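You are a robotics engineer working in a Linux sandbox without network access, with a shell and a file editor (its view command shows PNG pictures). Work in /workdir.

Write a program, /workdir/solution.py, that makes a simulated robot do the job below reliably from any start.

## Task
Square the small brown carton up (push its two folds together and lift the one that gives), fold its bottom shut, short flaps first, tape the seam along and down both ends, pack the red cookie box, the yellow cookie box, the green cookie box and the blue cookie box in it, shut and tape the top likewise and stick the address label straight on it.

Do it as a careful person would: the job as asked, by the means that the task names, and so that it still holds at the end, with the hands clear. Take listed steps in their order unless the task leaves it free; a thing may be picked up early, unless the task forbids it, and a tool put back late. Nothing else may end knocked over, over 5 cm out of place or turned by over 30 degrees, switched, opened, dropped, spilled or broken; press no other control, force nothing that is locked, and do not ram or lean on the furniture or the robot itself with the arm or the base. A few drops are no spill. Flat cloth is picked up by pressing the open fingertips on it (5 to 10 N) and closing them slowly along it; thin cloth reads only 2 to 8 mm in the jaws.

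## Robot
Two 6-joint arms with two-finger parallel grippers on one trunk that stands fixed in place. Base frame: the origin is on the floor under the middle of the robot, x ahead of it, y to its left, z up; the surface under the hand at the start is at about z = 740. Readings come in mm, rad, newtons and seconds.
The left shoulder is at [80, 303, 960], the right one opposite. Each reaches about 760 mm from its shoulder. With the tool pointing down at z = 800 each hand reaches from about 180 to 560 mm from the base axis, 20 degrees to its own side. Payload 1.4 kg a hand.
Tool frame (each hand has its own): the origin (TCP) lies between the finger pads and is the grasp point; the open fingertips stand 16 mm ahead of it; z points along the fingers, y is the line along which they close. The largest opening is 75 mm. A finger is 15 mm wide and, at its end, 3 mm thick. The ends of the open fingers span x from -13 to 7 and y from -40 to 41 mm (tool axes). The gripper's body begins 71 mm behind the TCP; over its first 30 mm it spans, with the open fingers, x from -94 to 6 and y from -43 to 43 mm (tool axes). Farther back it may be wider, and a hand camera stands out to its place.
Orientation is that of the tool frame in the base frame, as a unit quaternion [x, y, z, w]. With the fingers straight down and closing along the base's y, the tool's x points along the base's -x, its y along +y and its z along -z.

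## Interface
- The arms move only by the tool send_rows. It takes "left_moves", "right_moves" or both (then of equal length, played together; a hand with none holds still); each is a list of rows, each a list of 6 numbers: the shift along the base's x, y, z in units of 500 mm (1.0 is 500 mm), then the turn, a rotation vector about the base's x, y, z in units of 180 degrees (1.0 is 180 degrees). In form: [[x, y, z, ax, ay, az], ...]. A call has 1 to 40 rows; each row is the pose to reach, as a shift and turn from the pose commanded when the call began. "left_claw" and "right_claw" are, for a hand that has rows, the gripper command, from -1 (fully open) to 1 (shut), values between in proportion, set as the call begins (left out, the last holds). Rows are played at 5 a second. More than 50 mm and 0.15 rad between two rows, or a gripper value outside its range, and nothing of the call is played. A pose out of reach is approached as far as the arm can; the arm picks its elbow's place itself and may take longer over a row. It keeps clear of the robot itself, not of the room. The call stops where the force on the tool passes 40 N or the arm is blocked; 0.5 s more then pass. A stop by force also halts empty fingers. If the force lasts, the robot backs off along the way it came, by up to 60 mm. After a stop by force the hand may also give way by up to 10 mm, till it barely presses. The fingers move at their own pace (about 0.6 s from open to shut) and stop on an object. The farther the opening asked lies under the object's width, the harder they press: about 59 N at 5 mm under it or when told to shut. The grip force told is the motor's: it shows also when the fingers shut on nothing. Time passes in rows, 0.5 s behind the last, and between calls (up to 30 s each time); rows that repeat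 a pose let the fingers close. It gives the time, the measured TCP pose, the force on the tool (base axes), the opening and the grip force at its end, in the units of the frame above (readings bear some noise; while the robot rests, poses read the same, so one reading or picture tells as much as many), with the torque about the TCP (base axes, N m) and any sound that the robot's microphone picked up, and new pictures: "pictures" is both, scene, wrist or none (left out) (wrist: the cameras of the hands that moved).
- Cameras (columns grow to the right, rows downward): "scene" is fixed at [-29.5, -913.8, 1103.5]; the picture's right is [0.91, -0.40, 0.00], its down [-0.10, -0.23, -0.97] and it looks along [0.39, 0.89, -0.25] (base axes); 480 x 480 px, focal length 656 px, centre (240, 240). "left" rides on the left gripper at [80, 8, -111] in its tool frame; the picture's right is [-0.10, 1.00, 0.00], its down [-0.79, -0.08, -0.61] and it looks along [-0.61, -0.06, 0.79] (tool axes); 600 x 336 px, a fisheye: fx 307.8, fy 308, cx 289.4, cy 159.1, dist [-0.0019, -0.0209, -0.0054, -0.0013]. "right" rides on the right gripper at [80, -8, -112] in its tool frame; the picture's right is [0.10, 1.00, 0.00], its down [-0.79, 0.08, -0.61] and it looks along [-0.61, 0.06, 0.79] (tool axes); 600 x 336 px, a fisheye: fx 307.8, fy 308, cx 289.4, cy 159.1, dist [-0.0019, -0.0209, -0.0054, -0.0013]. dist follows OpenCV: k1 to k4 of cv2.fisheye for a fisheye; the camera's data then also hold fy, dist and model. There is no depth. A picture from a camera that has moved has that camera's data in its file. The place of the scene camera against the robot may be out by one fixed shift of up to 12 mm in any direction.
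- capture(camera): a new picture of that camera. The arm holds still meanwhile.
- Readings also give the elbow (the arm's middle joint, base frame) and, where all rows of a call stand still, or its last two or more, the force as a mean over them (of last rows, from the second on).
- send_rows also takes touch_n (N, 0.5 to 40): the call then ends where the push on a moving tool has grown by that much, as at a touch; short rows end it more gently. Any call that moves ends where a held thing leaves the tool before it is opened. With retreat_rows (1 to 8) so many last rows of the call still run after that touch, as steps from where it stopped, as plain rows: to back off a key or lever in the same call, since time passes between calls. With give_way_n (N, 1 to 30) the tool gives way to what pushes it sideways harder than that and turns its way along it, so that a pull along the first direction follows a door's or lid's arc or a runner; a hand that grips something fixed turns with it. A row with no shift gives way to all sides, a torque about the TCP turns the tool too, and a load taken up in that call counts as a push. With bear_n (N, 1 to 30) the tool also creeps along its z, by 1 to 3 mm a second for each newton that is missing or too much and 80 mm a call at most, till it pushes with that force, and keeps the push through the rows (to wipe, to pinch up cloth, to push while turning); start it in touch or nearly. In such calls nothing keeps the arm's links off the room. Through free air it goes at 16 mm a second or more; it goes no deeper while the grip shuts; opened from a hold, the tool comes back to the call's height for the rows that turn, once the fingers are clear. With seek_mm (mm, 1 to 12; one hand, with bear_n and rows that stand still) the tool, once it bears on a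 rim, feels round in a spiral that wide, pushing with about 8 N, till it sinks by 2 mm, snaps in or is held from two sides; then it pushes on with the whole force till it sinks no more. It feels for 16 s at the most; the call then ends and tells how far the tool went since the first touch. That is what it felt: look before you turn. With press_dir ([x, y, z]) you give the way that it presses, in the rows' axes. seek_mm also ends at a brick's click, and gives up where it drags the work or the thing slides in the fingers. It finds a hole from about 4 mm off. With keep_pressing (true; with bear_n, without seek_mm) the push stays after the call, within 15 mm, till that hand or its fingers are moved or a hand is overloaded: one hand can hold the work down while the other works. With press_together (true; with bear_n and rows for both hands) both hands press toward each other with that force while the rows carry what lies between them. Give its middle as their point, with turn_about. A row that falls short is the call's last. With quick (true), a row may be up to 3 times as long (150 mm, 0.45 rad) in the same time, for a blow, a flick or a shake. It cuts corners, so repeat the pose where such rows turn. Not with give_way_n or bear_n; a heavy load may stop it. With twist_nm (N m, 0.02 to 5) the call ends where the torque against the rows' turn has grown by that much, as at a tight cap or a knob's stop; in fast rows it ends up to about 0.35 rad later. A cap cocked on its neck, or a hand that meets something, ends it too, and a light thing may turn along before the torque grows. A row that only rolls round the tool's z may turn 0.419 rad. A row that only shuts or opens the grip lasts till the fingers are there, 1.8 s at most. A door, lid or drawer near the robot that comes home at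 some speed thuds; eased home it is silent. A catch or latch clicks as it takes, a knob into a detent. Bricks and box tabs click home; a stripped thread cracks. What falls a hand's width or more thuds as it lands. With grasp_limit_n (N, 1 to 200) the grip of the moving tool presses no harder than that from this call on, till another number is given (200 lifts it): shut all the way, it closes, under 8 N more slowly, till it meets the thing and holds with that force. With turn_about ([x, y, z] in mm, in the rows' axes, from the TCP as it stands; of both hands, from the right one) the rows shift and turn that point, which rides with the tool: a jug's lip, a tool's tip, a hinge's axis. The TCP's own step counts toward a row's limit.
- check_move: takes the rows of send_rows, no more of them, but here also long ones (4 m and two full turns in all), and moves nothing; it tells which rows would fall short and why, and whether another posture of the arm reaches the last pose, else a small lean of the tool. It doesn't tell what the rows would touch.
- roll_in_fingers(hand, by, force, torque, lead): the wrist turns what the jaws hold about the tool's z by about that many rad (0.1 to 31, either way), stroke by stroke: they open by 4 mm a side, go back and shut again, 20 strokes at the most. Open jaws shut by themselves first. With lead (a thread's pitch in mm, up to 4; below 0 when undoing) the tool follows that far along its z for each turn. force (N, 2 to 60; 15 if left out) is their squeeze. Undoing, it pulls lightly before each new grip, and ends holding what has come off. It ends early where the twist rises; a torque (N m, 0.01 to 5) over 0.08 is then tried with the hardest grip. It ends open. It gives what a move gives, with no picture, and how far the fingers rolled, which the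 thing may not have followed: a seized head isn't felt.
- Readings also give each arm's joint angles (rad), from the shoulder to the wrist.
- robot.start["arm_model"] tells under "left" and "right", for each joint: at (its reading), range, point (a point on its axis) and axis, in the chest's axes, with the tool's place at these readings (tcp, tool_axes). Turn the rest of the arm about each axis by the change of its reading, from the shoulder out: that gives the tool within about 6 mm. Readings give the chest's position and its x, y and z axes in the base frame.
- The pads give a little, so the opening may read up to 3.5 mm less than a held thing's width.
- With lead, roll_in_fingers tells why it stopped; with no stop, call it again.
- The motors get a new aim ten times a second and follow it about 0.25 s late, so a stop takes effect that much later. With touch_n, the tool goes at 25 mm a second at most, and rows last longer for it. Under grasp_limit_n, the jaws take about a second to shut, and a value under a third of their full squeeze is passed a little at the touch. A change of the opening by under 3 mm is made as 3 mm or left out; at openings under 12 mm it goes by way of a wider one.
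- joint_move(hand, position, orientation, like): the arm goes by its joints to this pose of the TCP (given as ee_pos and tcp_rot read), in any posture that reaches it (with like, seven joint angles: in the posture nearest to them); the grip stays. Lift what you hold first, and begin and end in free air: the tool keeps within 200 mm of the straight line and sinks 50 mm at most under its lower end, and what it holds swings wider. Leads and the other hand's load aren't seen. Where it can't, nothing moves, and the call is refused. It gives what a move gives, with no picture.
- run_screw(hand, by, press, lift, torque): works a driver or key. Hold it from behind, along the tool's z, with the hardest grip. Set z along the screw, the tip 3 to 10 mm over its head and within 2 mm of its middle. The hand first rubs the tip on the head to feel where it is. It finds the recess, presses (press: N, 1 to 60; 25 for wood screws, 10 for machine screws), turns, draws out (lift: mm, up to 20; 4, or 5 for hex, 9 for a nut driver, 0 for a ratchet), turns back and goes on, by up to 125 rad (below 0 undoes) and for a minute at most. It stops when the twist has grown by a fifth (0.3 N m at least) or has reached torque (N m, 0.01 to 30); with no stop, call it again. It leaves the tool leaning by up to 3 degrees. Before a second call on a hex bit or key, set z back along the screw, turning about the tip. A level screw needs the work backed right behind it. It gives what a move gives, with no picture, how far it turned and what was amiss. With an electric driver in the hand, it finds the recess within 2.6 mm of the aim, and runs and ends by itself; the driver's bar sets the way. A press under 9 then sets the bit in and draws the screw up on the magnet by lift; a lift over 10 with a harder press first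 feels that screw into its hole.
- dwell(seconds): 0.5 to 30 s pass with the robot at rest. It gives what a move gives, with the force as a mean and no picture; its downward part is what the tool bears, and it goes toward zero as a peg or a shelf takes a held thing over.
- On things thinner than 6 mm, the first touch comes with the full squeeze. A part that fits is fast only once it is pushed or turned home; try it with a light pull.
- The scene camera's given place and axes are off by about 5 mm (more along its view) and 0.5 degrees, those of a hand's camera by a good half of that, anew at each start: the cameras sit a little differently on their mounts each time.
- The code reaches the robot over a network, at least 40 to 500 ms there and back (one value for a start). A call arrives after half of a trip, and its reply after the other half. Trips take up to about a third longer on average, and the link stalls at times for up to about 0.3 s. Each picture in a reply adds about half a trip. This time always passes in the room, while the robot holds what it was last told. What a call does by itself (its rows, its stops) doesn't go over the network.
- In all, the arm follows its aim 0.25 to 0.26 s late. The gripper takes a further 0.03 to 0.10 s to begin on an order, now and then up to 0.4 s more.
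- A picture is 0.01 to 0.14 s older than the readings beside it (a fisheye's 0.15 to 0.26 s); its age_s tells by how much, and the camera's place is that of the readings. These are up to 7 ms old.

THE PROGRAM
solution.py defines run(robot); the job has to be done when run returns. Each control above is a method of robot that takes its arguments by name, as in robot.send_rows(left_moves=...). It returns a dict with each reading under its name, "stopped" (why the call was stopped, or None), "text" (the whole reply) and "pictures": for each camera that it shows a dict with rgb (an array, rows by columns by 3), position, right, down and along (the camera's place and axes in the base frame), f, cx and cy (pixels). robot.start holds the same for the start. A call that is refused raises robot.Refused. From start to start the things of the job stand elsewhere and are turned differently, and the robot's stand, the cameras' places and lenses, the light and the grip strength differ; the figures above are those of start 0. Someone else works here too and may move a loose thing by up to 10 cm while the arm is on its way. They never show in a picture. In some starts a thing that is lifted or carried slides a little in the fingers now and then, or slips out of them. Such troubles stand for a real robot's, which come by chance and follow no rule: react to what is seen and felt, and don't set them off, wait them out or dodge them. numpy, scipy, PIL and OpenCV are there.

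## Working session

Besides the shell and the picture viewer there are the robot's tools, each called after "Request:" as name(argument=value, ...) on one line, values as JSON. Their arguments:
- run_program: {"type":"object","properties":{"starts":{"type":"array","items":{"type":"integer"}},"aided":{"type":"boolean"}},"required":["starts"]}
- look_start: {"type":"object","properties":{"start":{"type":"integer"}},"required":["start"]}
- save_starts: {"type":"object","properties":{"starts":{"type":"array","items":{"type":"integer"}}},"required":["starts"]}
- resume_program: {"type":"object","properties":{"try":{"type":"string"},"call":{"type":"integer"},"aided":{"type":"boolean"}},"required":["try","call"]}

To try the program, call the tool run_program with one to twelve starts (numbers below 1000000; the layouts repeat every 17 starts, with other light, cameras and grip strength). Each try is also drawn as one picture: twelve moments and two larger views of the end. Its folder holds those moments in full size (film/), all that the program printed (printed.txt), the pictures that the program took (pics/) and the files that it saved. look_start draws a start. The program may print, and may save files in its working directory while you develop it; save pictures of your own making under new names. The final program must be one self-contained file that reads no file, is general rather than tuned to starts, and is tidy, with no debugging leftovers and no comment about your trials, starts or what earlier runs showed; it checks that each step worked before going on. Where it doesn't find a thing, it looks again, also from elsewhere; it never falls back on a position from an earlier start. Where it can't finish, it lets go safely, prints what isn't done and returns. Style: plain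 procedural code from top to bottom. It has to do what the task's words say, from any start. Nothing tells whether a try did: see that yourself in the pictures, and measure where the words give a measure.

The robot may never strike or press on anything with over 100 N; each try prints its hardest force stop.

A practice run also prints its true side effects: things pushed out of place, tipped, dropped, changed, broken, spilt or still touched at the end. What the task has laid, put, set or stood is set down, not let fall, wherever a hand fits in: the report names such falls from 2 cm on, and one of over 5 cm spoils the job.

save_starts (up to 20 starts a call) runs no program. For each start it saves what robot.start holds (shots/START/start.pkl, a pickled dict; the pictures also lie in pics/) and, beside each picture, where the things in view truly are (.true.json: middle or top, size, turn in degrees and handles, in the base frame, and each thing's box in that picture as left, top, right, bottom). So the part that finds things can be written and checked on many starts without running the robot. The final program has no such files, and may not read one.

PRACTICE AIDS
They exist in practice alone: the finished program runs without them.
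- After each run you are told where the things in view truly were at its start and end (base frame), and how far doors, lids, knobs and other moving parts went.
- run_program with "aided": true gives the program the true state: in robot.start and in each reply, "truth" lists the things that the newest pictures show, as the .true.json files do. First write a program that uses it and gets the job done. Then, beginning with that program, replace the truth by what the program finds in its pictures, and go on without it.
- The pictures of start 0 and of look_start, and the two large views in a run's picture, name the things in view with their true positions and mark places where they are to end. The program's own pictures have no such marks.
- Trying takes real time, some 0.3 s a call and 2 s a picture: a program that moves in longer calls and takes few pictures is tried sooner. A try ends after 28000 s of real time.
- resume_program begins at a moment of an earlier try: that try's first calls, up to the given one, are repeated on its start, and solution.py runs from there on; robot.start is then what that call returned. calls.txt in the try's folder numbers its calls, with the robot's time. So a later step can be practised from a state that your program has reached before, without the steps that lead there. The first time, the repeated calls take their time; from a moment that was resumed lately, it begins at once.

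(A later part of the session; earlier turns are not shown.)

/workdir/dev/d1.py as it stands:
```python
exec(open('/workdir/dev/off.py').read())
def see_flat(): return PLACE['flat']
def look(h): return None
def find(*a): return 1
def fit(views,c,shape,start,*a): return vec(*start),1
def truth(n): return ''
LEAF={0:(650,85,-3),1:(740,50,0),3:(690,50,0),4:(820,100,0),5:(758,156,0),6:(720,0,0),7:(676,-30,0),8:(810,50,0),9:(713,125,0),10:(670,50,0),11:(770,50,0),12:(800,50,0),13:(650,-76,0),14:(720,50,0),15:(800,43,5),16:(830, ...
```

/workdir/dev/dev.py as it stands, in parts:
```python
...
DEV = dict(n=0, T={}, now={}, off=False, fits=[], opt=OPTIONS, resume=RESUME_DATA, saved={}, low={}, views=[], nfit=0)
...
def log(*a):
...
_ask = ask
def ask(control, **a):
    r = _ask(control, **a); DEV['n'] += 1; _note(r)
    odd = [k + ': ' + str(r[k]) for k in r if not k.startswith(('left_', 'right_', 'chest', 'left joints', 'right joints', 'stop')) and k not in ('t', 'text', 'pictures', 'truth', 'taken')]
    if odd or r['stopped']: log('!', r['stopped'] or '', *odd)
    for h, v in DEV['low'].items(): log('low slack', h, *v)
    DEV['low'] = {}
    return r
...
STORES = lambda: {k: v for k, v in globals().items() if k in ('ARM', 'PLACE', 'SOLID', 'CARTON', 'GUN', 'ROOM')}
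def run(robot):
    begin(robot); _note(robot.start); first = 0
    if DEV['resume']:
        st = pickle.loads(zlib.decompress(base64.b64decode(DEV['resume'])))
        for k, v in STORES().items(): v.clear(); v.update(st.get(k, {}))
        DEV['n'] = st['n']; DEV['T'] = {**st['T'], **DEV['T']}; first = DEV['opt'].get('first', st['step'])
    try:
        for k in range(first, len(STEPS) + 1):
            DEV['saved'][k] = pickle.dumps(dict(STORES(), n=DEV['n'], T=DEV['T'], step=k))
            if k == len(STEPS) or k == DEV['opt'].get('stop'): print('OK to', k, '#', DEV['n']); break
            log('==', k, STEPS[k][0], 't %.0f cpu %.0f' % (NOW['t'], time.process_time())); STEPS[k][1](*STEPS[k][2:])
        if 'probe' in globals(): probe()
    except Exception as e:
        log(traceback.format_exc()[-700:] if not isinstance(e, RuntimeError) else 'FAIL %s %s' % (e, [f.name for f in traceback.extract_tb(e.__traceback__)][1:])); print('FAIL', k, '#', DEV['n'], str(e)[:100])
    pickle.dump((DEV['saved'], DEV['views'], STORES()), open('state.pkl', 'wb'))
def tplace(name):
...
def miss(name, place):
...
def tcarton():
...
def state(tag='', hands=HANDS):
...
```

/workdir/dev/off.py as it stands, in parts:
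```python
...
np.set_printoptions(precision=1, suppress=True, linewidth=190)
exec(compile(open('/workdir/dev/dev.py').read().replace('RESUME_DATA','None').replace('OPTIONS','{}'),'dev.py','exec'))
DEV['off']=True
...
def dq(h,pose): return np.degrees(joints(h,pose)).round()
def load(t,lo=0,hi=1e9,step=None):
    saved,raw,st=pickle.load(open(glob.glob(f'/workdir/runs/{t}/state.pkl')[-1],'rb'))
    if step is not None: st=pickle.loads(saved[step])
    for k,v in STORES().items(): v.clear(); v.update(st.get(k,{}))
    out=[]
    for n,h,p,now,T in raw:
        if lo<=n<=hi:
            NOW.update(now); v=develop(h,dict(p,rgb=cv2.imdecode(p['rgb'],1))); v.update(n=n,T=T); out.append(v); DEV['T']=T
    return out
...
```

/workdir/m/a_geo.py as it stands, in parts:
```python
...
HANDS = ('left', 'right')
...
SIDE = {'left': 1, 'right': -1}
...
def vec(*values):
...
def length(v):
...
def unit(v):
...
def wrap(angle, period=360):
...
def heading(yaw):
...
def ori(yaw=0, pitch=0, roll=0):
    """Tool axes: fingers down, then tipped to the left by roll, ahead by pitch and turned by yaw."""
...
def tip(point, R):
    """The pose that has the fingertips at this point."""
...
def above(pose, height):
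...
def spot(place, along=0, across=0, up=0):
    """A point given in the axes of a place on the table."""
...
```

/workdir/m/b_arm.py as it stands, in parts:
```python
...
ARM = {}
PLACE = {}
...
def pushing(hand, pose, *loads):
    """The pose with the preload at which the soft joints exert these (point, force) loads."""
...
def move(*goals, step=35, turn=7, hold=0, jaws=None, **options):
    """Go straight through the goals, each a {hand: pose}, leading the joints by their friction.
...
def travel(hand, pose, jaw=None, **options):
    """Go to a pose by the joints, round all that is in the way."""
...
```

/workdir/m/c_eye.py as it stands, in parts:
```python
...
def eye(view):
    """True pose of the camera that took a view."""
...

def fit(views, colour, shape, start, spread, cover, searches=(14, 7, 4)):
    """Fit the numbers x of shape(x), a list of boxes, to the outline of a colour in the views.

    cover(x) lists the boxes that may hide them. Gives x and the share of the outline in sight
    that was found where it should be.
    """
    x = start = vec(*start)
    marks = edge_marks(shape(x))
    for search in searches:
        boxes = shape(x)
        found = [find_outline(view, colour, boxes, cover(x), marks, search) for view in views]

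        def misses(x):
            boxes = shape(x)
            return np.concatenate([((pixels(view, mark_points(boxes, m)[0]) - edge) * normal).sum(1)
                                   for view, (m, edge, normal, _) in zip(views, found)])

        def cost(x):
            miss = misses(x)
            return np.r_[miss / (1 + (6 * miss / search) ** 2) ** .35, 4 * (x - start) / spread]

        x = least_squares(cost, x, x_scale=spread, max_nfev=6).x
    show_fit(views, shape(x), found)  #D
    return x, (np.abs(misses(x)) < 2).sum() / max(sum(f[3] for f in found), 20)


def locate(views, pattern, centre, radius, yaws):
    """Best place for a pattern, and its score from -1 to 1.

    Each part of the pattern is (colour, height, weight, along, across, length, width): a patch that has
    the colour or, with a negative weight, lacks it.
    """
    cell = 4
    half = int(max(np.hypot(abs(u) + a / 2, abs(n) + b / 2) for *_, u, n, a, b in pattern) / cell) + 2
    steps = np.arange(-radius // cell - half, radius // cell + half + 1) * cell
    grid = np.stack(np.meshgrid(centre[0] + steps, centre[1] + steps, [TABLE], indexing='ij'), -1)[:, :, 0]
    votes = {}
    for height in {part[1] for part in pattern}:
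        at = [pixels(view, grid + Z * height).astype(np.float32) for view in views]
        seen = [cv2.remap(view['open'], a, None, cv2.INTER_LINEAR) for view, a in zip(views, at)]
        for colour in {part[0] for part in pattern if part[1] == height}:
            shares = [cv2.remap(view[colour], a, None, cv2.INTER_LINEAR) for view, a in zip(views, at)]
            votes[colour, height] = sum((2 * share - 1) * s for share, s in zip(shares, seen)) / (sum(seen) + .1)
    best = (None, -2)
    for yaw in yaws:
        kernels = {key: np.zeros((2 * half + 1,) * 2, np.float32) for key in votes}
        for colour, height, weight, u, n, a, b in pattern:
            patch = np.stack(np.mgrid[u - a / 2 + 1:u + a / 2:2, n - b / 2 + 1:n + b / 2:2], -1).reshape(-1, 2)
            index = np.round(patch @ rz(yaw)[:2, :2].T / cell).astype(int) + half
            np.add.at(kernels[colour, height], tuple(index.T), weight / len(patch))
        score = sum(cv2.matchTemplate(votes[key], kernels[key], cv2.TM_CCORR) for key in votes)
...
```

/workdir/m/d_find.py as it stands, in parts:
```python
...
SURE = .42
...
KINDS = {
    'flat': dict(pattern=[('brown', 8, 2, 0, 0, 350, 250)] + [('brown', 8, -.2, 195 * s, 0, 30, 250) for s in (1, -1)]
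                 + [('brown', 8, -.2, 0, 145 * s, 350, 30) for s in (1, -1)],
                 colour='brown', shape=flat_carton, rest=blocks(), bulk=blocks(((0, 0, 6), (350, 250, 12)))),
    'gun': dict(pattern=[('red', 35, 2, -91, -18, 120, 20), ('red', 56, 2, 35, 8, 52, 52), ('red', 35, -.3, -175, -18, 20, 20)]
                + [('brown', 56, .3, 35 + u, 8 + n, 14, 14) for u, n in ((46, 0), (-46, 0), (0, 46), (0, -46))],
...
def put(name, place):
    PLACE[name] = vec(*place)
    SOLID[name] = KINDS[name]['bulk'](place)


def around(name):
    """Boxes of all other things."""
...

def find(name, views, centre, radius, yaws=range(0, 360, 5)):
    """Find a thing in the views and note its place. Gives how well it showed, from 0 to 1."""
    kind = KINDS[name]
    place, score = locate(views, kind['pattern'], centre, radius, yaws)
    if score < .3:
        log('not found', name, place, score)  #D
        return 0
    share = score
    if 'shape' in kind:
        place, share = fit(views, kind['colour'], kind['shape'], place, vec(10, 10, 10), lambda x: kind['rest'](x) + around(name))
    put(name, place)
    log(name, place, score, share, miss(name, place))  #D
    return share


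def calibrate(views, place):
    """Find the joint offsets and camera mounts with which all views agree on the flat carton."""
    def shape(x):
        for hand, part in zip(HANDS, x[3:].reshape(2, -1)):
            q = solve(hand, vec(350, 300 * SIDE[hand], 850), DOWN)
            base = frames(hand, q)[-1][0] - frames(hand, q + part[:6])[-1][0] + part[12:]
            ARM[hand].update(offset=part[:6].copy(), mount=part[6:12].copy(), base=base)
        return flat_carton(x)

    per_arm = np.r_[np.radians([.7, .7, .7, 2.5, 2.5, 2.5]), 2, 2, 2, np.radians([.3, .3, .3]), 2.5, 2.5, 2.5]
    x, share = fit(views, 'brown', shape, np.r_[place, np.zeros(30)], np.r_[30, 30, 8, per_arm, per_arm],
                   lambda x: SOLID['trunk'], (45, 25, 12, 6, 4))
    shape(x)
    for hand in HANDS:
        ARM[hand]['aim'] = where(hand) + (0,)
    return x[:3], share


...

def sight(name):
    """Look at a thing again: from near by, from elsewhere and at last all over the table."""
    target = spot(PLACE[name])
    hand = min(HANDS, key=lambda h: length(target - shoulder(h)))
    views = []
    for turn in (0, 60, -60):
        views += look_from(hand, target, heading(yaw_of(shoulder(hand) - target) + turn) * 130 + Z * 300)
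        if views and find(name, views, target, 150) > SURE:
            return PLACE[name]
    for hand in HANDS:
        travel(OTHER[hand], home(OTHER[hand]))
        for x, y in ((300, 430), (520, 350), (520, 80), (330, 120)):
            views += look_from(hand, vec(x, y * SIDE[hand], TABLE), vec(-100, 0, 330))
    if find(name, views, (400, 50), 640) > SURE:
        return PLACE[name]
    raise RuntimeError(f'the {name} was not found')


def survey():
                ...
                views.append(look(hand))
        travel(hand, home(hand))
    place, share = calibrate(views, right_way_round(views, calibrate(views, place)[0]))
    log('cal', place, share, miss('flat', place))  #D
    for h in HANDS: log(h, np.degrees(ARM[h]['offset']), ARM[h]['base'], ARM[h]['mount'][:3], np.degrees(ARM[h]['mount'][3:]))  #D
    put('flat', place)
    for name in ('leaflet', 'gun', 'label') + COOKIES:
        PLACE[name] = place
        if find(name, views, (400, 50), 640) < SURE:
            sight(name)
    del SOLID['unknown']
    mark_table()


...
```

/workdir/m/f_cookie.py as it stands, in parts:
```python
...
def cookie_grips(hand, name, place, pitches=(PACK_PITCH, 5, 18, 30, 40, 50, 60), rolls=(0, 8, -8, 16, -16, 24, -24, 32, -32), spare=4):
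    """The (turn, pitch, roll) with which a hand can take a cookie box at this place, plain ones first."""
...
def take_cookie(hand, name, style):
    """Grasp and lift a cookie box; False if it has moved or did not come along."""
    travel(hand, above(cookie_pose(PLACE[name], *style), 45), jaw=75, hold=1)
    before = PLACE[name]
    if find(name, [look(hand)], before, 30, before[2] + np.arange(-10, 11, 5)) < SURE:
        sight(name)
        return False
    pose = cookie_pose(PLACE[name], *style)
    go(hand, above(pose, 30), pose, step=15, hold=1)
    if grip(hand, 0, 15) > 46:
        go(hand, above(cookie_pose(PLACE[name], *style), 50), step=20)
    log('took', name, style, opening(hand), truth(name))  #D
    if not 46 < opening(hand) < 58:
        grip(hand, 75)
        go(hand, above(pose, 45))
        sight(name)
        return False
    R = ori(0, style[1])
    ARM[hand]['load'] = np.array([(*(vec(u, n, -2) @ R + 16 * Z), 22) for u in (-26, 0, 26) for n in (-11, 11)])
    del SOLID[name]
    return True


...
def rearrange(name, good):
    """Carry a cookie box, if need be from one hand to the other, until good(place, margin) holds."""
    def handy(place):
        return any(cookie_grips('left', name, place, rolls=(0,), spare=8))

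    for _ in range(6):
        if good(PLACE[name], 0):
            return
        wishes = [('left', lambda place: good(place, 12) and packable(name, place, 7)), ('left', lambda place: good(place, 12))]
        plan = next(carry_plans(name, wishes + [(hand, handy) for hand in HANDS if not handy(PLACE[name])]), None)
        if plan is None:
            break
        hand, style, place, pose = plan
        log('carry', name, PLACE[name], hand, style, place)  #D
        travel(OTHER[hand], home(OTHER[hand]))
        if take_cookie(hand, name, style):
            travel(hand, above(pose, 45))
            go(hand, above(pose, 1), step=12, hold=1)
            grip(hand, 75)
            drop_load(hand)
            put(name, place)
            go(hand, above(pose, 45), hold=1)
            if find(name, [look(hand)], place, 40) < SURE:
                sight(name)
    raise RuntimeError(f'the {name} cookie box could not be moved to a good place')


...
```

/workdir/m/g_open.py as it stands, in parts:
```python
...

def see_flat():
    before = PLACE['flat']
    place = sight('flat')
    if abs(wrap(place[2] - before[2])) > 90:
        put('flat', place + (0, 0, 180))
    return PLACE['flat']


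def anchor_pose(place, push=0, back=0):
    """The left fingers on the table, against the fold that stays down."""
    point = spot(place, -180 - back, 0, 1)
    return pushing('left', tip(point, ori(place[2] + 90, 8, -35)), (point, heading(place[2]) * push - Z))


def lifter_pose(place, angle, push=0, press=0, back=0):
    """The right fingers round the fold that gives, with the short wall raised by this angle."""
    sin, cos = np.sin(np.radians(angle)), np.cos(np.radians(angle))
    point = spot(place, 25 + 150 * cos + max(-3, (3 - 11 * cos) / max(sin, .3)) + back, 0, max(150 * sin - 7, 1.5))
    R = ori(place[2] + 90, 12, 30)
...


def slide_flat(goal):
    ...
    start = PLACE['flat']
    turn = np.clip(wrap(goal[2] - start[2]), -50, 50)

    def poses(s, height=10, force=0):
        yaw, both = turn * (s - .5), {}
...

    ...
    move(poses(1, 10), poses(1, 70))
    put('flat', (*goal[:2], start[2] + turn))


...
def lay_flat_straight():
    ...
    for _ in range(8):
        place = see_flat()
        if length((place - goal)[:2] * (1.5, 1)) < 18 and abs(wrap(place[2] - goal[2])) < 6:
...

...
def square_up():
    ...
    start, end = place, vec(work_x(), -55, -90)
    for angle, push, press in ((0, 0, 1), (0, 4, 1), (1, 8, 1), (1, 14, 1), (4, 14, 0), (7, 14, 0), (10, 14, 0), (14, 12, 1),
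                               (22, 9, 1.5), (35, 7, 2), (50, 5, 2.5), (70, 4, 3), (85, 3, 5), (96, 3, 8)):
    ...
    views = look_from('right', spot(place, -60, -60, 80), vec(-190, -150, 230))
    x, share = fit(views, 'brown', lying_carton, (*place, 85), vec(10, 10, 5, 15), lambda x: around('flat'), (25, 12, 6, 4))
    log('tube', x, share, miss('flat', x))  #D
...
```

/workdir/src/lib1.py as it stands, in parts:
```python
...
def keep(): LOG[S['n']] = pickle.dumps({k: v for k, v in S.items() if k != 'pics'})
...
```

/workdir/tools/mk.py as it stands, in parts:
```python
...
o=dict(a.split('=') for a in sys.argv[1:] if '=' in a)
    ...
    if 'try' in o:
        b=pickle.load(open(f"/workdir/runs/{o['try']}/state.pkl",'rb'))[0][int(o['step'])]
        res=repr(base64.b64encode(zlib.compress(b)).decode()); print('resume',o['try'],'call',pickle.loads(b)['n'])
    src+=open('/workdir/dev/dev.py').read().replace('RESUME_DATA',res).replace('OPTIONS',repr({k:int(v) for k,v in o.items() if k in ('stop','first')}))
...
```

View /workdir/view/a.png

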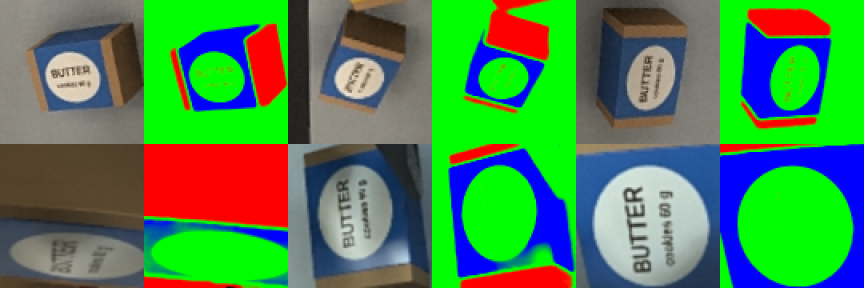

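```bash
cd /workdir && python3 - <<'E'
s=open('m/c_eye.py').read()
s=s.replace('''    votes = {}
    for height''','''    rays = [eye(view)[0] - grid for view in views]
    weights = [(300 ** 2 * ray[..., 2] / length(ray) ** 3).astype(np.float32) ** 2 for ray in rays]
    votes = {}
    for height''')
s=s.replace("seen = [cv2.remap(view['open'], a, None, cv2.INTER_LINEAR) for view, a in zip(views, at)]","seen = [cv2.remap(view['open'], a, None, cv2.INTER_LINEAR) * w for view, a, w in zip(views, at, weights)]").replace("(sum(seen) + .1)","(sum(seen) + .003)")
s=s.replace("searches=(14, 7, 4)","searches=(22, 12, 6, 4)")
open('m/c_eye.py','w').write(s)
s=open('m/d_find.py').read()
a=s.index("def find(name"); b=s.index("def calibrate")
s=s[:a]+'''def confirm(name, views, place):
    """Fit a thing to the views from about this place and note where it is; False if it does not show."""
    kind = KINDS[name]
    share = 1
    if 'shape' in kind:
        place, share = fit(views, kind['colour'], kind['shape'], place, vec(10, 10, 10), lambda x: kind['rest'](x) + around(name))
    log(name, place, share, miss(name, place))  #D
    if share > SURE:
        put(name, place)
    return share > SURE


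def find(name, views, centre, radius, yaws=range(0, 360, 5)):
    place, score = locate(views, KINDS[name]['pattern'], centre, radius, yaws)
    if score < .45: log('weak', name, place, score)  #D
    return score > .2 and confirm(name, views, place)


'''+s[b:]
s=s.replace("def sight(name):","def sight(name, yaws=range(0, 360, 5)):").replace("find(name, views, target, 150) > SURE","find(name, views, target, 150, yaws)").replace("find(name, views, (400, 50), 640) > SURE","find(name, views, (400, 50), 640, yaws)").replace("if find(name, views, (400, 50), 640) < SURE:","if not find(name, views, (400, 50), 640):")
s=s.replace("    PLACE[name] = vec(*place)\n","    PLACE[name] = vec(place[0], place[1], wrap(place[2]))\n")
open('m/d_find.py','w').write(s)
s=open('m/f_cookie.py').read()
s=s.replace('''    before = PLACE[name]
    if find(name, [look(hand)], before, 30, before[2] + np.arange(-10, 11, 5)) < SURE:''','''    if not confirm(name, [look(hand)], PLACE[name]):''').replace("if find(name, [look(hand)], place, 40) < SURE:","if not confirm(name, [look(hand)], place):")
open('m/f_cookie.py','w').write(s)
s=open('m/g_open.py').read()
a=s.index("def see_flat"); b=s.index("def anchor_pose")
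s=s[:a]+s[b:]
s=s.replace("place = see_flat()","place = sight('flat', PLACE['flat'][2] + np.arange(-60, 61, 4))")
a=s.index("    def poses(s, height"); b=s.index("    put('flat', (*goal")
s=s[:a]+'''    def point(hand, s, height):
        return spot((*(start + (goal - start) * s)[:2], turn * (s - .5)), np.interp(start[0], (260, 400), (55, -15)),
                    95 * SIDE[hand], height)

    def poses(s, height, press=0, pull=0):
        both = {}
        for hand in HANDS:
            at = point(hand, s, height)
            R = ori(turn * (s - .5), np.interp(at[0], (300, 500), (-5, 35)), -10 * SIDE[hand])
            both[hand] = pushing(hand, tip(at, R), (at, pull * unit(point(hand, s + .01, height) - at) - press * Z))
        return both

    for hand in HANDS:
        travel(hand, poses(0, 45)[hand], jaw=0)
    move(poses(0, 12, 6), step=12, hold=1)
    move(*[poses(s, 12, 6, 3) for s in np.linspace(0, 1, 6)], step=12, turn=4, hold=2)
    state('slid')  #D
    move(poses(1, 12, 4), poses(1, 70))
'''+s[b:]
s=s.replace("spot(place, -180 - back, 0, 1)","spot(place, -180 - back, 0, 3)").replace("max(150 * sin - 7, 1.5)","max(150 * sin - 5, 3)").replace("ori(place[2] + 90, 8, -35)","ori(place[2] + 90, 10, -35)").replace(", (25, 12, 6, 4))",")")
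open('m/g_open.py','w').write(s)
s=open('dev/d1.py').read().replace("def see_flat(): return PLACE['flat']","def sight(n,*a): return PLACE[n]\ndef confirm(*a): return True"); open('dev/d1.py','w').write(s)
E
cat > /tmp/a.py <<'E'
exec(open('/workdir/dev/off.py').read())
for t in ('092_start0','092_start4'):
    V=load(t,0,64)
    for n in ('leaflet','gun','label','green','blue'): find(n,V,(400,50),640)
load('092_start16',0,0)
for h in HANDS: print(h,list(cookie_grips(h,'blue',PLACE['blue'])),list(cookie_grips(h,'blue',PLACE['blue'],spare=0)))
print(PLACE['blue'],PLACE['leaflet'],ARM['right']['base'])
E
tools/o
```

```text
#0 leaflet [644. 86. 0.] 1 miss [-7. 1. 3.]
#0 gun [441.8 -259.9 20.3] 0.79 miss [-2.2 0.1 0.3]
#0 label [370.6 -435.8 -0.2] 0.68 miss [-0.4 -1.8 -0.2]
#0 green [435.4 292.4 125.7] 0.82 miss [-1.6 0.4 -0.3]
#0 blue [532.5 452.4 0.4] 0.56 miss [-1.5 -1.6 1.4]
#0 leaflet [812. -130. 5.] 1 miss [-3. -5. 5.]
#0 gun [424.9 -311.3 6.3] 0.74 miss [-0.1 -0.3 0.3]
#0 label [447.5 -474.1 -1.2] 0.48 miss [0.5 -2.1 -0.2]
#0 green [686.1 219.6 94.6] 0.73 miss [-1.9 0.6 -0.4]
#0 blue [631.9 -95.9 16.7] 0.72 miss [-0.1 -0.9 -2.3]
left [] [(180, 50, 24)]
right [] [(0, 50, -32)]
[680.8 -14.   97.8] [840. -70.   0.] [-0.4 -5.2  2.9]
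```

```bash
cd /workdir && python3 - <<'E'
s=open('dev/dev.py').read()
s=s.replace("def ask(control, **a):\n","def keep(): DEV['saved'][-DEV['n'] - 1] = zlib.compress(pickle.dumps(dict(STORES(), n=DEV['n'], T=DEV['T'], step=DEV.get('step'))))\ndef ask(control, **a):\n    if not DEV['off']: keep()\n")
s=s.replace("            DEV['saved'][k] = ","            DEV['step'] = k; DEV['saved'][k] = ").replace("    pickle.dump((DEV['saved']","    keep(); pickle.dump((DEV['saved']")
open('dev/dev.py','w').write(s)
s=open('tools/mk.py').read()
s=s.replace("[0][int(o['step'])]\n","[0]; b=b[int(o['step'])] if 'step' in o else zlib.decompress(b[-1-int(o['call'])])\n")
open('tools/mk.py','w').write(s)
s=open('dev/off.py').read()
s=s.replace("step=None):","step=None,call=None):").replace("    if step is not None: st=pickle.loads(saved[step])\n","    if step is not None: st=pickle.loads(saved[step])\n    if call is not None: st=pickle.loads(zlib.decompress(saved[-1-call]))\n    DEV['T']=st.get('T',{})\n")
open('dev/off.py','w').write(s)
E
python3 tools/mk.py try=092_start4 step=2 first=1
```

```text
resume 092_start4 call 117
```

Request:
resume_program(try="092_start4", call=117, aided=true)

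```text
start 4: the program ran to its end; ended at 287 s after 24 calls; force stops 0; side effects: none; picture: runs/093_start4/film.png
truly, at the start (base frame, mm): small brown carton middle [456.0, 30.0, 741.0], turned -101.0 degrees; red cookie box middle [437.0, 376.0, 759.0], turned -102.0 degrees; small brown carton inside top [412.0, 39.0, 818.0], turned -101.0 degrees; yellow cookie box middle [543.0, 223.0, 759.0], turned 1.0 degrees; green cookie box middle [688.0, 219.0, 759.0], turned 95.0 degrees; blue cookie box middle [632.0, -95.0, 759.0], turned -161.0 degrees; address label middle [447.0, -472.0, 815.0], turned -91.0 degrees; small brown carton left bottom flap middle [378.0, 71.0, 748.0], turned to 0.0 degrees (shut 90.0, open 0.0); label feeder middle [473.0, -472.0, 777.0], turned -91.0 degrees; small brown carton front bottom flap middle [370.0, 47.0, 741.0], turned to 0.0 degrees (shut 90.0, open 0.0); small brown carton left wall middle [461.0, 55.0, 748.0], turned to 2.0 degrees (shut 90.0, open 0.0); red tape gun middle [425.0, -311.0, 769.0], turned 6.0 degrees; small brown carton left top flap middle [544.0, 38.0, 748.0], turned to 0.0 degrees (shut 90.0, open 0.0); small brown carton front top flap middle [542.0, 13.0, 741.0], turned to 0.0 degrees (shut 90.0, open 0.0); small brown carton back bottom flap middle [340.0, -100.0, 750.0], turned to 0.0 degrees (shut 90.0, open 0.0); small brown carton right bottom flap middle [339.0, -125.0, 744.0], turned to -0.0 degrees (shut 90.0, open 0.0)
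truly, at the end (base frame, mm): red cookie box middle [437.0, 376.0, 759.0], turned -102.0 degrees; small brown carton inside top [372.0, 162.0, 818.0], turned -95.0 degrees; yellow cookie box middle [370.0, 472.0, 759.0], turned 97.0 degrees; green cookie box middle [688.0, 219.0, 759.0], turned 95.0 degrees; blue cookie box middle [494.0, 487.0, 759.0], turned 163.0 degrees; address label middle [447.0, -472.0, 815.0], turned -91.0 degrees; small brown carton left wall middle [418.0, 182.0, 748.0], turned to 2.0 degrees (shut 90.0, open 0.0); small brown carton left bottom flap middle [334.0, 190.0, 747.0], turned to 0.3 degrees (shut 90.0, open 0.0); small brown carton left top flap middle [503.0, 174.0, 747.0], turned to 0.3 degrees (shut 90.0, open 0.0); small brown carton front bottom flap middle [328.0, 166.0, 742.0], turned to 0.0 degrees (shut 90.0, open 0.0); small brown carton front top flap middle [504.0, 149.0, 742.0], turned to 0.0 degrees (shut 90.0, open 0.0); small brown carton right bottom flap middle [315.0, -9.0, 744.0], turned to -0.1 degrees (shut 90.0, open 0.0); small brown carton back bottom flap middle [314.0, 17.0, 750.0], turned to 0.5 degrees (shut 90.0, open 0.0); small brown carton back wall middle [402.0, 8.0, 750.0], turned to 178.0 degrees (shut 90.0, open 0.0); small brown carton back top flap middle [489.0, 0.0, 750.0], turned to 0.5 degrees (shut 90.0, open 0.0); red tape gun middle [425.0, -311.0, 769.0], turned 6.0 degrees
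truly, parts that move: small brown carton left bottom flap turns from 90 (shut) to 0 (open) degrees: 0 at the start, 0 to 0.3 on the way, 0.3 at the end; small brown carton front bottom flap turns from 90 (shut) to 0 (open) degrees: 0 at the start, 0 to 0 on the way, 0 at the end; small brown carton left wall turns from 90 (shut) to 0 (open) degrees: 2 at the start, 2 to 2.3 on the way, 2 at the end; small brown carton left top flap turns from 90 (shut) to 0 (open) degrees: 0 at the start, 0 to 0.3 on the way, 0.3 at the end; small brown carton front top flap turns from 90 (shut) to 0 (open) degrees: 0 at the start, 0 to 0.1 on the way, 0 at the end; small brown carton back bottom flap turns from 90 (shut) to 0 (open) degrees: 0 at the start, 0 to 0.5 on the way, 0.5 at the end; small brown carton right bottom flap turns from 90 (shut) to 0 (open) degrees: -0 at the start, -0.1 to -0 on the way, -0.1 at the end; small brown carton right wall turns from 90 (shut) to 0 (open) degrees: 2 at the start, 2 to 2.3 on the way, 2 at the end
FAIL 2 # 141 the carton did not stay open
```

```bash
cd /workdir; tools/l 093_start4 117
```

```text
#117 == 1 laying the carton straight t 244 cpu 0
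#119 flat [428. 21.6 268.5] 0.99 miss [0.3 2.6 -0.5]
#119 == 2 squaring the carton up t 246 cpu 1
#123 0 l d[0 13 -2] F[0 4 4] w0 r d[-1 -17 0] F[-3 -6 10] w28 mid [428 24 746] y-91 th2
#124 0 l d[-3 -1 2] F[2 5 2] w0 r d[1 3 4] F[-2 -5 3] w28 mid [428 26 746] y-91 th2
#125 1 l d[-4 -3 2] F[2 8 2] w0 r d[3 3 5] F[1 -8 0] w29 mid [428 26 746] y-91 th2
#126 1 l d[-8 -6 2] F[0 15 4] w0 r d[4 5 6] F[1 -15 0] w29 mid [429 25 746] y-91 th2
#127 4 l d[-8 -6 2] F[0 16 4] w0 r d[6 5 4] F[1 -14 -1] w29 mid [426 24 746] y-90 th2
#128 7 l d[-8 -6 2] F[0 16 2] w0 r d[5 4 1] F[0 -14 -1] w29 mid [425 24 748] y-89 th2
#129 10 l d[-8 -6 2] F[1 16 2] w0 r d[5 3 1] F[0 -15 0] w29 mid [424 24 752] y-89 th2
#130 14 l d[-9 -5 1] F[0 11 2] w0 r d[6 0 0] F[0 -11 -1] w29 mid [424 25 756] y-89 th2
#131 22 l d[-2 0 2] F[1 9 1] w0 r d[-2 0 -4] F[-1 -9 0] w29 mid [424 22 766] y-91 th2
#132 35 l d[8 5 3] F[2 9 2] w0 r d[-3 -6 -7] F[0 -8 0] w29 mid [423 16 779] y-92 th2
#133 50 l d[11 16 2] F[2 10 4] w0 r d[-2 -17 -11] F[0 -7 0] w29 mid [422 6 792] y-92 th2
#134 70 l d[20 33 3] F[2 15 8] w0 r d[-3 -32 -16] F[-1 -11 3] w29 mid [422 -3 802] y-93 th2
#135 85 l d[20 33 3] F[2 13 9] w0 r d[-3 -66 -28] F[-3 -15 4] w29 mid [422 -3 802] y-93 th2
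#136 96 l d[20 34 3] F[-1 15 11] w0 r d[-14 -93 -43] F[-2 -19 4] w29 mid [418 -4 795] y-95 th2
#138 136 l d[0 0 -2] F[-1 0 -1] w0 r d[-7 -3 -11] F[-2 -1 0] w28 mid [408 82 746] y-95 th2
#139 off l d[0 0 -2] F[0 0 -1] w0 r d[1 0 -2] F[0 0 -1] w28 mid [408 82 746] y-95 th2
#141 tube [419.9 -55. -91.4 86.2] 0.10 miss [-7.8 -74. -0.4]
#141 FAIL the carton did not stay open ['square_up']
```

```bash
cd /workdir && python3 - <<'E'
s=open('m/g_open.py').read()
s=s.replace("((0, 0, 1), (0, 4, 1), (1, 8, 1), (1, 14, 1), (4, 14, 0), (7, 14, 0), (10, 14, 0), (14, 12, 1),","((0, 0, 1), (1, 8, 1), (3, 14, 0), (6, 16, 0), (7, 18, 0), (8, 20, 0), (10, 20, 0), (14, 15, 1),")
open('m/g_open.py','w').write(s)
E
python3 tools/mk.py try=093_start4 step=2
```

```text
resume 093_start4 call 119
```

Request:
resume_program(try="093_start4", call=119, aided=true)

```text
start 4: the program ran to its end; ended at 286 s after 22 calls; force stops 0; side effects: none; picture: runs/094_start4/film.png
truly, at the start (base frame, mm): small brown carton middle [456.0, 30.0, 741.0], turned -101.0 degrees; red cookie box middle [437.0, 376.0, 759.0], turned -102.0 degrees; small brown carton inside top [412.0, 39.0, 818.0], turned -101.0 degrees; yellow cookie box middle [543.0, 223.0, 759.0], turned 1.0 degrees; green cookie box middle [688.0, 219.0, 759.0], turned 95.0 degrees; blue cookie box middle [632.0, -95.0, 759.0], turned -161.0 degrees; address label middle [447.0, -472.0, 815.0], turned -91.0 degrees; small brown carton left bottom flap middle [378.0, 71.0, 748.0], turned to 0.0 degrees (shut 90.0, open 0.0); label feeder middle [473.0, -472.0, 777.0], turned -91.0 degrees; small brown carton front bottom flap middle [370.0, 47.0, 741.0], turned to 0.0 degrees (shut 90.0,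 open 0.0); small brown carton left wall middle [461.0, 55.0, 748.0], turned to 2.0 degrees (shut 90.0, open 0.0); red tape gun middle [425.0, -311.0, 769.0], turned 6.0 degrees; small brown carton left top flap middle [544.0, 38.0, 748.0], turned to 0.0 degrees (shut 90.0, open 0.0); small brown carton front top flap middle [542.0, 13.0, 741.0], turned to 0.0 degrees (shut 90.0, open 0.0); small brown carton back bottom flap middle [340.0, -100.0, 750.0], turned to 0.0 degrees (shut 90.0, open 0.0); small brown carton right bottom flap middle [339.0, -125.0, 744.0], turned to -0.0 degrees (shut 90.0, open 0.0)
truly, at the end (base frame, mm): red cookie box middle [437.0, 376.0, 759.0], turned -102.0 degrees; small brown carton inside top [382.0, 71.0, 818.0], turned -92.0 degrees; yellow cookie box middle [370.0, 472.0, 759.0], turned 97.0 degrees; green cookie box middle [688.0, 219.0, 759.0], turned 95.0 degrees; blue cookie box middle [494.0, 487.0, 759.0], turned 163.0 degrees; address label middle [447.0, -472.0, 815.0], turned -91.0 degrees; small brown carton left wall middle [428.0, 95.0, 748.0], turned to 2.0 degrees (shut 90.0, open 0.0); small brown carton back bottom flap middle [332.0, -77.0, 750.0], turned to 0.4 degrees (shut 90.0, open 0.0); small brown carton left bottom flap middle [343.0, 98.0, 747.0], turned to 0.2 degrees (shut 90.0, open 0.0); small brown carton left top flap middle [512.0, 91.0, 747.0], turned to 0.2 degrees (shut 90.0, open 0.0); small brown carton front bottom flap middle [339.0, 73.0, 742.0], turned to -0.0 degrees (shut 90.0, open 0.0); small brown carton back wall middle [420.0, -80.0, 750.0], turned to 178.0 degrees (shut 90.0, open 0.0); small brown carton front top flap middle [514.0, 66.0, 741.0], turned to 0.0 degrees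 (shut 90.0, open 0.0); small brown carton back top flap middle [508.0, -84.0, 750.0], turned to 0.4 degrees (shut 90.0, open 0.0); red tape gun middle [425.0, -311.0, 769.0], turned 6.0 degrees
truly, parts that move: small brown carton left bottom flap turns from 90 (shut) to 0 (open) degrees: 0 at the start, 0 to 0.2 on the way, 0.2 at the end; small brown carton front bottom flap turns from 90 (shut) to 0 (open) degrees: 0 at the start, 0 to 0 on the way, -0 at the end; small brown carton left wall turns from 90 (shut) to 0 (open) degrees: 2 at the start, 2 to 2.1 on the way, 2 at the end; small brown carton left top flap turns from 90 (shut) to 0 (open) degrees: 0 at the start, 0 to 0.2 on the way, 0.2 at the end; small brown carton front top flap turns from 90 (shut) to 0 (open) degrees: 0 at the start, 0 to 0 on the way, 0 at the end; small brown carton back bottom flap turns from 90 (shut) to 0 (open) degrees: 0 at the start, 0 to 0.4 on the way, 0.4 at the end; small brown carton right bottom flap turns from 90 (shut) to 0 (open) degrees: -0 at the start, -0 to -0 on the way, -0 at the end; small brown carton back wall turns from 90 (shut) to 0 (open) degrees: 178 at the start, 177.9 to 178 on the way, 178 at the end
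FAIL 2 # 141 the carton did not stay open
```

```bash
cd /workdir; tools/l 094_start4 117
```

```text
#119 == 2 squaring the carton up t 247 cpu 0
#123 0 l d[0 11 -1] F[1 5 4] w0 r d[-2 -17 0] F[-3 -7 11] w28 th2
#124 1 l d[-5 -7 3] F[0 7 2] w0 r d[5 -1 6] F[-2 -10 3] w29 th2
#125 3 l d[-11 -9 2] F[1 13 3] w0 r d[8 1 8] F[0 -15 1] w29 th2
#126 6 l d[-13 -10 3] F[0 16 4] w0 r d[7 2 2] F[-1 -15 -1] w29 th2
#127 7 l d[-14 -10 4] F[0 17 4] w0 r d[8 3 3] F[0 -18 -1] w29 th2
#128 8 l d[-13 -11 4] F[0 20 4] w0 r d[9 3 3] F[0 -20 -1] w30 th2
#129 10 l d[-14 -11 4] F[0 20 4] w0 r d[11 2 5] F[0 -20 -1] w29 th2
#130 14 l d[-14 -9 4] F[-1 13 3] w0 r d[12 -1 3] F[1 -14 -1] w29 th2
#131 22 l d[-10 -2 5] F[0 9 3] w0 r d[5 -1 -1] F[0 -8 0] w29 th2
#132 35 l d[-1 -8 10] F[0 6 4] w0 r d[0 -3 -5] F[0 -6 -1] w28 th2
#133 50 l d[5 0 12] F[1 7 7] w0 r d[-5 -7 -10] F[0 -5 -1] w28 th2
#134 70 l d[14 15 15] F[0 11 11] w0 r d[-4 -23 -18] F[0 -8 0] w29 th2
#135 85 l d[14 15 14] F[0 10 8] w0 r d[-4 -57 -30] F[-2 -14 2] w29 th2
#136 96 l d[1 -5 9] F[0 0 1] w0 r d[-17 -5 -25] F[-1 0 0] w28 th2
#138 136 l d[0 0 -2] F[-1 0 -1] w0 r d[-7 -3 -11] F[-2 -1 0] w28 th2
#139 off l d[0 0 -2] F[0 0 -1] w0 r d[0 0 -2] F[1 1 0] w28 th2
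#141 tube [422.2 -54.1 -91.4 86.2] 0.27 miss [-5.5 -73.1 -0.4]
#141 FAIL the carton did not stay open ['square_up']
```

```bash
cd /workdir && python3 - <<'E'
s=open('m/g_open.py').read()
s=s.replace("((0, 0, 1), (1, 8, 1), (3, 14, 0), (6, 16, 0), (7, 18, 0), (8, 20, 0), (10, 20, 0), (14, 15, 1),","((0, 5, 0), (2, 14, 0), (6, 16, 0), (10, 16, 0), (14, 14, 1),")
s=s.replace("ori(place[2] + 90, 10, -35)), (point, heading(place[2]) * push - Z))","ori(place[2] + 90, 0, -28)), (point, heading(place[2]) * push - Z * push / 5))").replace("spot(place, -180 - back, 0, 3)","spot(place, -177 - back, 0, 2)")
open('m/g_open.py','w').write(s)
E
python3 tools/mk.py try=093_start4 step=2
```

```text
resume 093_start4 call 119
```

Request:
resume_program(try="093_start4", call=119, aided=true)

```text
start 4: the program ran to its end; ended at 283 s after 19 calls; force stops 0; side effects: none; picture: runs/095_start4/film.png
truly, at the start (base frame, mm): small brown carton middle [456.0, 30.0, 741.0], turned -101.0 degrees; red cookie box middle [437.0, 376.0, 759.0], turned -102.0 degrees; small brown carton inside top [412.0, 39.0, 818.0], turned -101.0 degrees; yellow cookie box middle [543.0, 223.0, 759.0], turned 1.0 degrees; green cookie box middle [688.0, 219.0, 759.0], turned 95.0 degrees; blue cookie box middle [632.0, -95.0, 759.0], turned -161.0 degrees; address label middle [447.0, -472.0, 815.0], turned -91.0 degrees; small brown carton left bottom flap middle [378.0, 71.0, 748.0], turned to 0.0 degrees (shut 90.0, open 0.0); label feeder middle [473.0, -472.0, 777.0], turned -91.0 degrees; small brown carton front bottom flap middle [370.0, 47.0, 741.0], turned to 0.0 degrees (shut 90.0, open 0.0); small brown carton left wall middle [461.0, 55.0, 748.0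], turned to 2.0 degrees (shut 90.0, open 0.0); red tape gun middle [425.0, -311.0, 769.0], turned 6.0 degrees; small brown carton left top flap middle [544.0, 38.0, 748.0], turned to 0.0 degrees (shut 90.0, open 0.0); small brown carton front top flap middle [542.0, 13.0, 741.0], turned to 0.0 degrees (shut 90.0, open 0.0); small brown carton back bottom flap middle [340.0, -100.0, 750.0], turned to 0.0 degrees (shut 90.0, open 0.0); small brown carton right bottom flap middle [339.0, -125.0, 744.0], turned to -0.0 degrees (shut 90.0, open 0.0)
truly, at the end (base frame, mm): small brown carton middle [414.0, 86.0, 741.0], turned -90.0 degrees; red cookie box middle [437.0, 376.0, 759.0], turned -102.0 degrees; small brown carton inside top [370.0, 86.0, 818.0], turned -90.0 degrees; yellow cookie box middle [370.0, 472.0, 759.0], turned 97.0 degrees; green cookie box middle [688.0, 219.0, 759.0], turned 95.0 degrees; blue cookie box middle [494.0, 487.0, 759.0], turned 163.0 degrees; address label middle [447.0, -472.0, 815.0], turned -91.0 degrees; small brown carton back bottom flap middle [327.0, -58.0, 790.0], turned to 0.0 degrees (shut 90.0, open 0.0); small brown carton left wall middle [414.0, 115.0, 767.0], turned to 17.5 degrees (shut 90.0, open 0.0); small brown carton right bottom flap middle [330.0, -86.0, 764.0], turned to 0.4 degrees (shut 90.0, open 0.0); small brown carton left top flap middle [499.0, 115.0, 767.0], turned to 0.1 degrees (shut 90.0, open 0.0); small brown carton left bottom flap middle [330.0, 114.0, 767.0], turned to 0.1 degrees (shut 90.0, open 0.0); small brown carton back wall middle [415.0, -57.0, 790.0], turned to 162.5 degrees (shut 90.0, open 0.0); small brown carton front top flap middle [502.0, 86.0, 742.0], turned to 0.6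 degrees (shut 90.0, open 0.0); small brown carton right wall middle [415.0, -86.0, 764.0], turned to 17.5 degrees (shut 90.0, open 0.0); small brown carton front bottom flap middle [326.0, 85.0, 742.0], turned to 0.2 degrees (shut 90.0, open 0.0)
truly, parts that move: small brown carton left bottom flap turns from 90 (shut) to 0 (open) degrees: 0 at the start, 0 to 0.1 on the way, 0.1 at the end; small brown carton front bottom flap turns from 90 (shut) to 0 (open) degrees: 0 at the start, 0 to 0.3 on the way, 0.2 at the end; small brown carton left wall turns from 90 (shut) to 0 (open) degrees: 2 at the start, 2 to 48.1 on the way, 17.5 at the end; small brown carton left top flap turns from 90 (shut) to 0 (open) degrees: 0 at the start, 0 to 0.1 on the way, 0.1 at the end; small brown carton front top flap turns from 90 (shut) to 0 (open) degrees: 0 at the start, 0 to 0.8 on the way, 0.6 at the end; small brown carton back bottom flap turns from 90 (shut) to 0 (open) degrees: 0 at the start, 0 to 0 on the way, 0 at the end; small brown carton right bottom flap turns from 90 (shut) to 0 (open) degrees: -0 at the start, -0 to 0.4 on the way, 0.4 at the end; small brown carton back wall turns from 90 (shut) to 0 (open) degrees: 178 at the start, 131.9 to 178 on the way, 162.5 at the end
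FAIL 2 # 138 the carton did not stay open
```

```bash
cd /workdir; tools/l 095_start4 117
```

```text
#119 == 2 squaring the carton up t 247 cpu 0
#123 0 l d[-2 -2 -1] F[1 7 3] w0 r d[2 0 5] F[-3 -7 3] w28 th2
#124 2 l d[-2 -5 0] F[0 15 4] w0 r d[2 4 6] F[-1 -16 -1] w29 th2
#125 6 l d[-3 -6 -1] F[2 17 5] w0 r d[1 4 1] F[-1 -16 -1] w29 th2
#126 10 l d[-3 -6 -1] F[2 17 4] w0 r d[2 2 2] F[0 -17 -1] w29 th2
#127 14 l d[-3 -4 -1] F[2 13 3] w0 r d[4 -1 0] F[1 -13 0] w29 th2
#128 22 l d[-1 6 -1] F[1 10 3] w0 r d[1 1 -2] F[0 -7 -1] w29 th2
#129 35 l d[3 15 -1] F[1 11 3] w0 r d[-1 0 -4] F[0 -6 -1] w28 th2
#130 50 l d[9 28 -1] F[1 12 5] w0 r d[-2 -7 -7] F[-1 -6 0] w28 th2
#131 70 l d[15 56 -1] F[3 18 8] w0 r d[-5 -12 -10] F[-1 -6 1] w29 th2
#132 85 l d[15 56 -1] F[3 16 8] w0 r d[-6 -46 -23] F[-2 -11 2] w29 th2
#133 96 l d[14 56 -2] F[1 15 7] w0 r d[-16 -46 -33] F[-2 -9 7] w29 th48
#135 136 l d[0 2 -2] F[-1 -2 -1] w0 r d[-5 -3 -10] F[-2 -1 0] w28 th18
#136 off l d[0 2 -2] F[-1 -1 -1] w0 r d[1 0 -3] F[0 0 -1] w28 th18
#138 tube [417.6 -55.1 -89. 83.9] 0.17 miss [3.6 -66.1 1. ]
#138 FAIL the carton did not stay open ['square_up']
```

```bash
cd /workdir && cat > dev/p.py <<'E'
def probe():
    for (lp,lr,lw),rr in (((8,-35,0),30),((0,-28,0),30),((0,-3,0),30),((0,-11,75),30),((8,-35,0),42),((0,-3,0),42),((0,-45,0),30)):
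        c,a=tcarton(); place=vec(c[0],c[1],a)
        def L(push=0,back=0):
            point=spot(place,-179-back,0,1); R=ori(a+90,lp,lr); return pushing('left',tip(point-lw/2*R[:,1],R),(point,heading(a)*push-Z*push/5))
        def Rr(z,push=0,press=0,back=0):
            point=spot(place,173+back,0,z); R=ori(a+90,8,rr); return pushing('right',tip(point+14*R[:,1],R),(point,-heading(a)*push-Z*press))
        travel('left',above(L(back=14),30),jaw=lw); travel('right',above(Rr(1,back=16),30),jaw=28)
        move({'left':L(back=14),'right':Rr(1,back=16)},{'left':L(3),'right':Rr(1,3,1)},{'left':L(9),'right':Rr(1,9,2)},step=6,hold=1)
        o=[]
        for F in (9,12,15,18,22):
            move({'left':L(F),'right':Rr(13,F)},step=5,hold=1); th=DEV['T']['c left wall']['now']; o.append((F,th,tcarton()[0][2]))
            if th>3: break
        log((lp,lr,lw),rr,' '.join('%d:%.1f/%.0f'%x for x in o))
        move({'left':L(3),'right':Rr(1,3)},{'left':L(back=14),'right':Rr(1,back=16)},{'left':above(L(back=14),30),'right':Rr(30,back=16)},step=10); log('rest',DEV['T']['c left wall']['now'])
E
python3 tools/mk.py try=093_start4 step=1 stop=2 probe=p
```

```text
resume 093_start4 call 117
```

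Request:
resume_program(try="092_start4", call=117, aided=true)

```text
start 4: the program ran to its end; ended at 317 s after 43 calls; force stops 0; side effects: post carton right is still touched; picture: runs/096_start4/film.png
truly, at the start (base frame, mm): small brown carton middle [456.0, 30.0, 741.0], turned -101.0 degrees; red cookie box middle [437.0, 376.0, 759.0], turned -102.0 degrees; small brown carton inside top [412.0, 39.0, 818.0], turned -101.0 degrees; yellow cookie box middle [543.0, 223.0, 759.0], turned 1.0 degrees; green cookie box middle [688.0, 219.0, 759.0], turned 95.0 degrees; blue cookie box middle [632.0, -95.0, 759.0], turned -161.0 degrees; address label middle [447.0, -472.0, 815.0], turned -91.0 degrees; small brown carton left bottom flap middle [378.0, 71.0, 748.0], turned to 0.0 degrees (shut 90.0, open 0.0); label feeder middle [473.0, -472.0, 777.0], turned -91.0 degrees; small brown carton front bottom flap middle [370.0, 47.0, 741.0], turned to 0.0 degrees (shut 90.0, open 0.0); small brown carton left wall middle [461.0, 55.0, 748.0], turned to 2.0 degrees (shut 90.0, open 0.0); red tape gun middle [425.0, -311.0, 769.0], turned 6.0 degrees; small brown carton left top flap middle [544.0, 38.0, 748.0], turned to 0.0 degrees (shut 90.0, open 0.0); small brown carton front top flap middle [542.0, 13.0, 741.0], turned to 0.0 degrees (shut 90.0, open 0.0); small brown carton back bottom flap middle [340.0, -100.0, 750.0], turned to 0.0 degrees (shut 90.0, open 0.0); small brown carton right bottom flap middle [339.0, -125.0, 744.0], turned to -0.0 degrees (shut 90.0, open 0.0)
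truly, at the end (base frame, mm): red cookie box middle [437.0, 376.0, 759.0], turned -102.0 degrees; small brown carton inside top [355.0, 81.0, 825.0], turned -86.0 degrees; yellow cookie box middle [370.0, 472.0, 759.0], turned 97.0 degrees; green cookie box middle [688.0, 219.0, 759.0], turned 95.0 degrees; blue cookie box middle [494.0, 487.0, 759.0], turned 163.0 degrees; address label middle [447.0, -472.0, 815.0], turned -91.0 degrees; small brown carton right wall middle [412.0, -95.0, 763.0], turned to 2.0 degrees (shut 90.0, open 0.0); small brown carton back wall middle [410.0, -69.0, 767.0], turned to 178.0 degrees (shut 90.0, open 0.0); small brown carton right top flap middle [496.0, -89.0, 763.0], turned to -0.0 degrees (shut 90.0, open 0.0); small brown carton right bottom flap middle [328.0, -101.0, 763.0], turned to -0.0 degrees (shut 90.0, open 0.0); small brown carton left wall middle [398.0, 105.0, 753.0], turned to 2.0 degrees (shut 90.0, open 0.0); small brown carton back top flap middle [498.0, -63.0, 767.0], turned to 0.0 degrees (shut 90.0, open 0.0); small brown carton left top flap middle [482.0, 111.0, 753.0], turned to 0.0 degrees (shut 90.0, open 0.0); small brown carton back bottom flap middle [322.0, -76.0, 767.0], turned to 0.0 degrees (shut 90.0, open 0.0); red tape gun middle [425.0, -311.0, 769.0], turned 6.0 degrees; small brown carton front top flap middle [487.0, 85.0, 748.0], turned to 0.0 degrees (shut 90.0, open 0.0)
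truly, parts that move: small brown carton left bottom flap turns from 90 (shut) to 0 (open) degrees: 0 at the start, 0 to 0 on the way, 0 at the end; small brown carton front bottom flap turns from 90 (shut) to 0 (open) degrees: 0 at the start, 0 to 0.2 on the way, 0.2 at the end; small brown carton left wall turns from 90 (shut) to 0 (open) degrees: 2 at the start, 2 to 12.5 on the way, 2 at the end; small brown carton left top flap turns from 90 (shut) to 0 (open) degrees: 0 at the start, 0 to 0 on the way, 0 at the end; small brown carton front top flap turns from 90 (shut) to 0 (open) degrees: 0 at the start, 0 to 0 on the way, 0 at the end; small brown carton back bottom flap turns from 90 (shut) to 0 (open) degrees: 0 at the start, 0 to 0 on the way, 0 at the end; small brown carton right bottom flap turns from 90 (shut) to 0 (open) degrees: -0 at the start, -0 to -0 on the way, -0 at the end; small brown carton back wall turns from 90 (shut) to 0 (open) degrees: 178 at the start, 167.5 to 178 on the way, 178 at the end
OK to 2 # 119
FAIL 2 # 160 a move was stopped (stopped in row 8 (right hand): the held thing left the tool; the commanded pose
```

```bash
cd /workdir; tools/l 096_start4 117
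```

```text
#117 == 1 laying the carton straight t 244 cpu 0
#119 flat [427.7 21.5 268.6] 1.00 miss [0. 2.5 -0.4]
#125 (8, -35, 0) 30 9:2.0/746 12:2.0/746 15:6.2/748
#126 rest 2.0
#134 (0, -28, 0) 30 9:2.0/746 12:2.0/746 15:2.0/747 18:2.0/747 22:2.0/747
#135 rest 2.0
#143 (0, -3, 0) 30 9:2.0/746 12:2.0/747 15:2.0/747 18:2.1/747 22:2.1/747
#144 rest 2.0
#152 (0, -11, 75) 30 9:2.0/746 12:2.0/746 15:2.0/747 18:2.0/747 22:2.0/747
#153 rest 2.0
#159 (8, -35, 0) 42 9:2.0/748 12:2.0/748 15:12.5/752
#160 ! stopped in row 8 (right hand): the held thing left the tool; the commanded pose is now the measured one
#160 FAIL a move was stopped (stopped in row 8 (right hand): the held thing left the tool; the commanded pose is now the measured one) ['probe', 'move']
```

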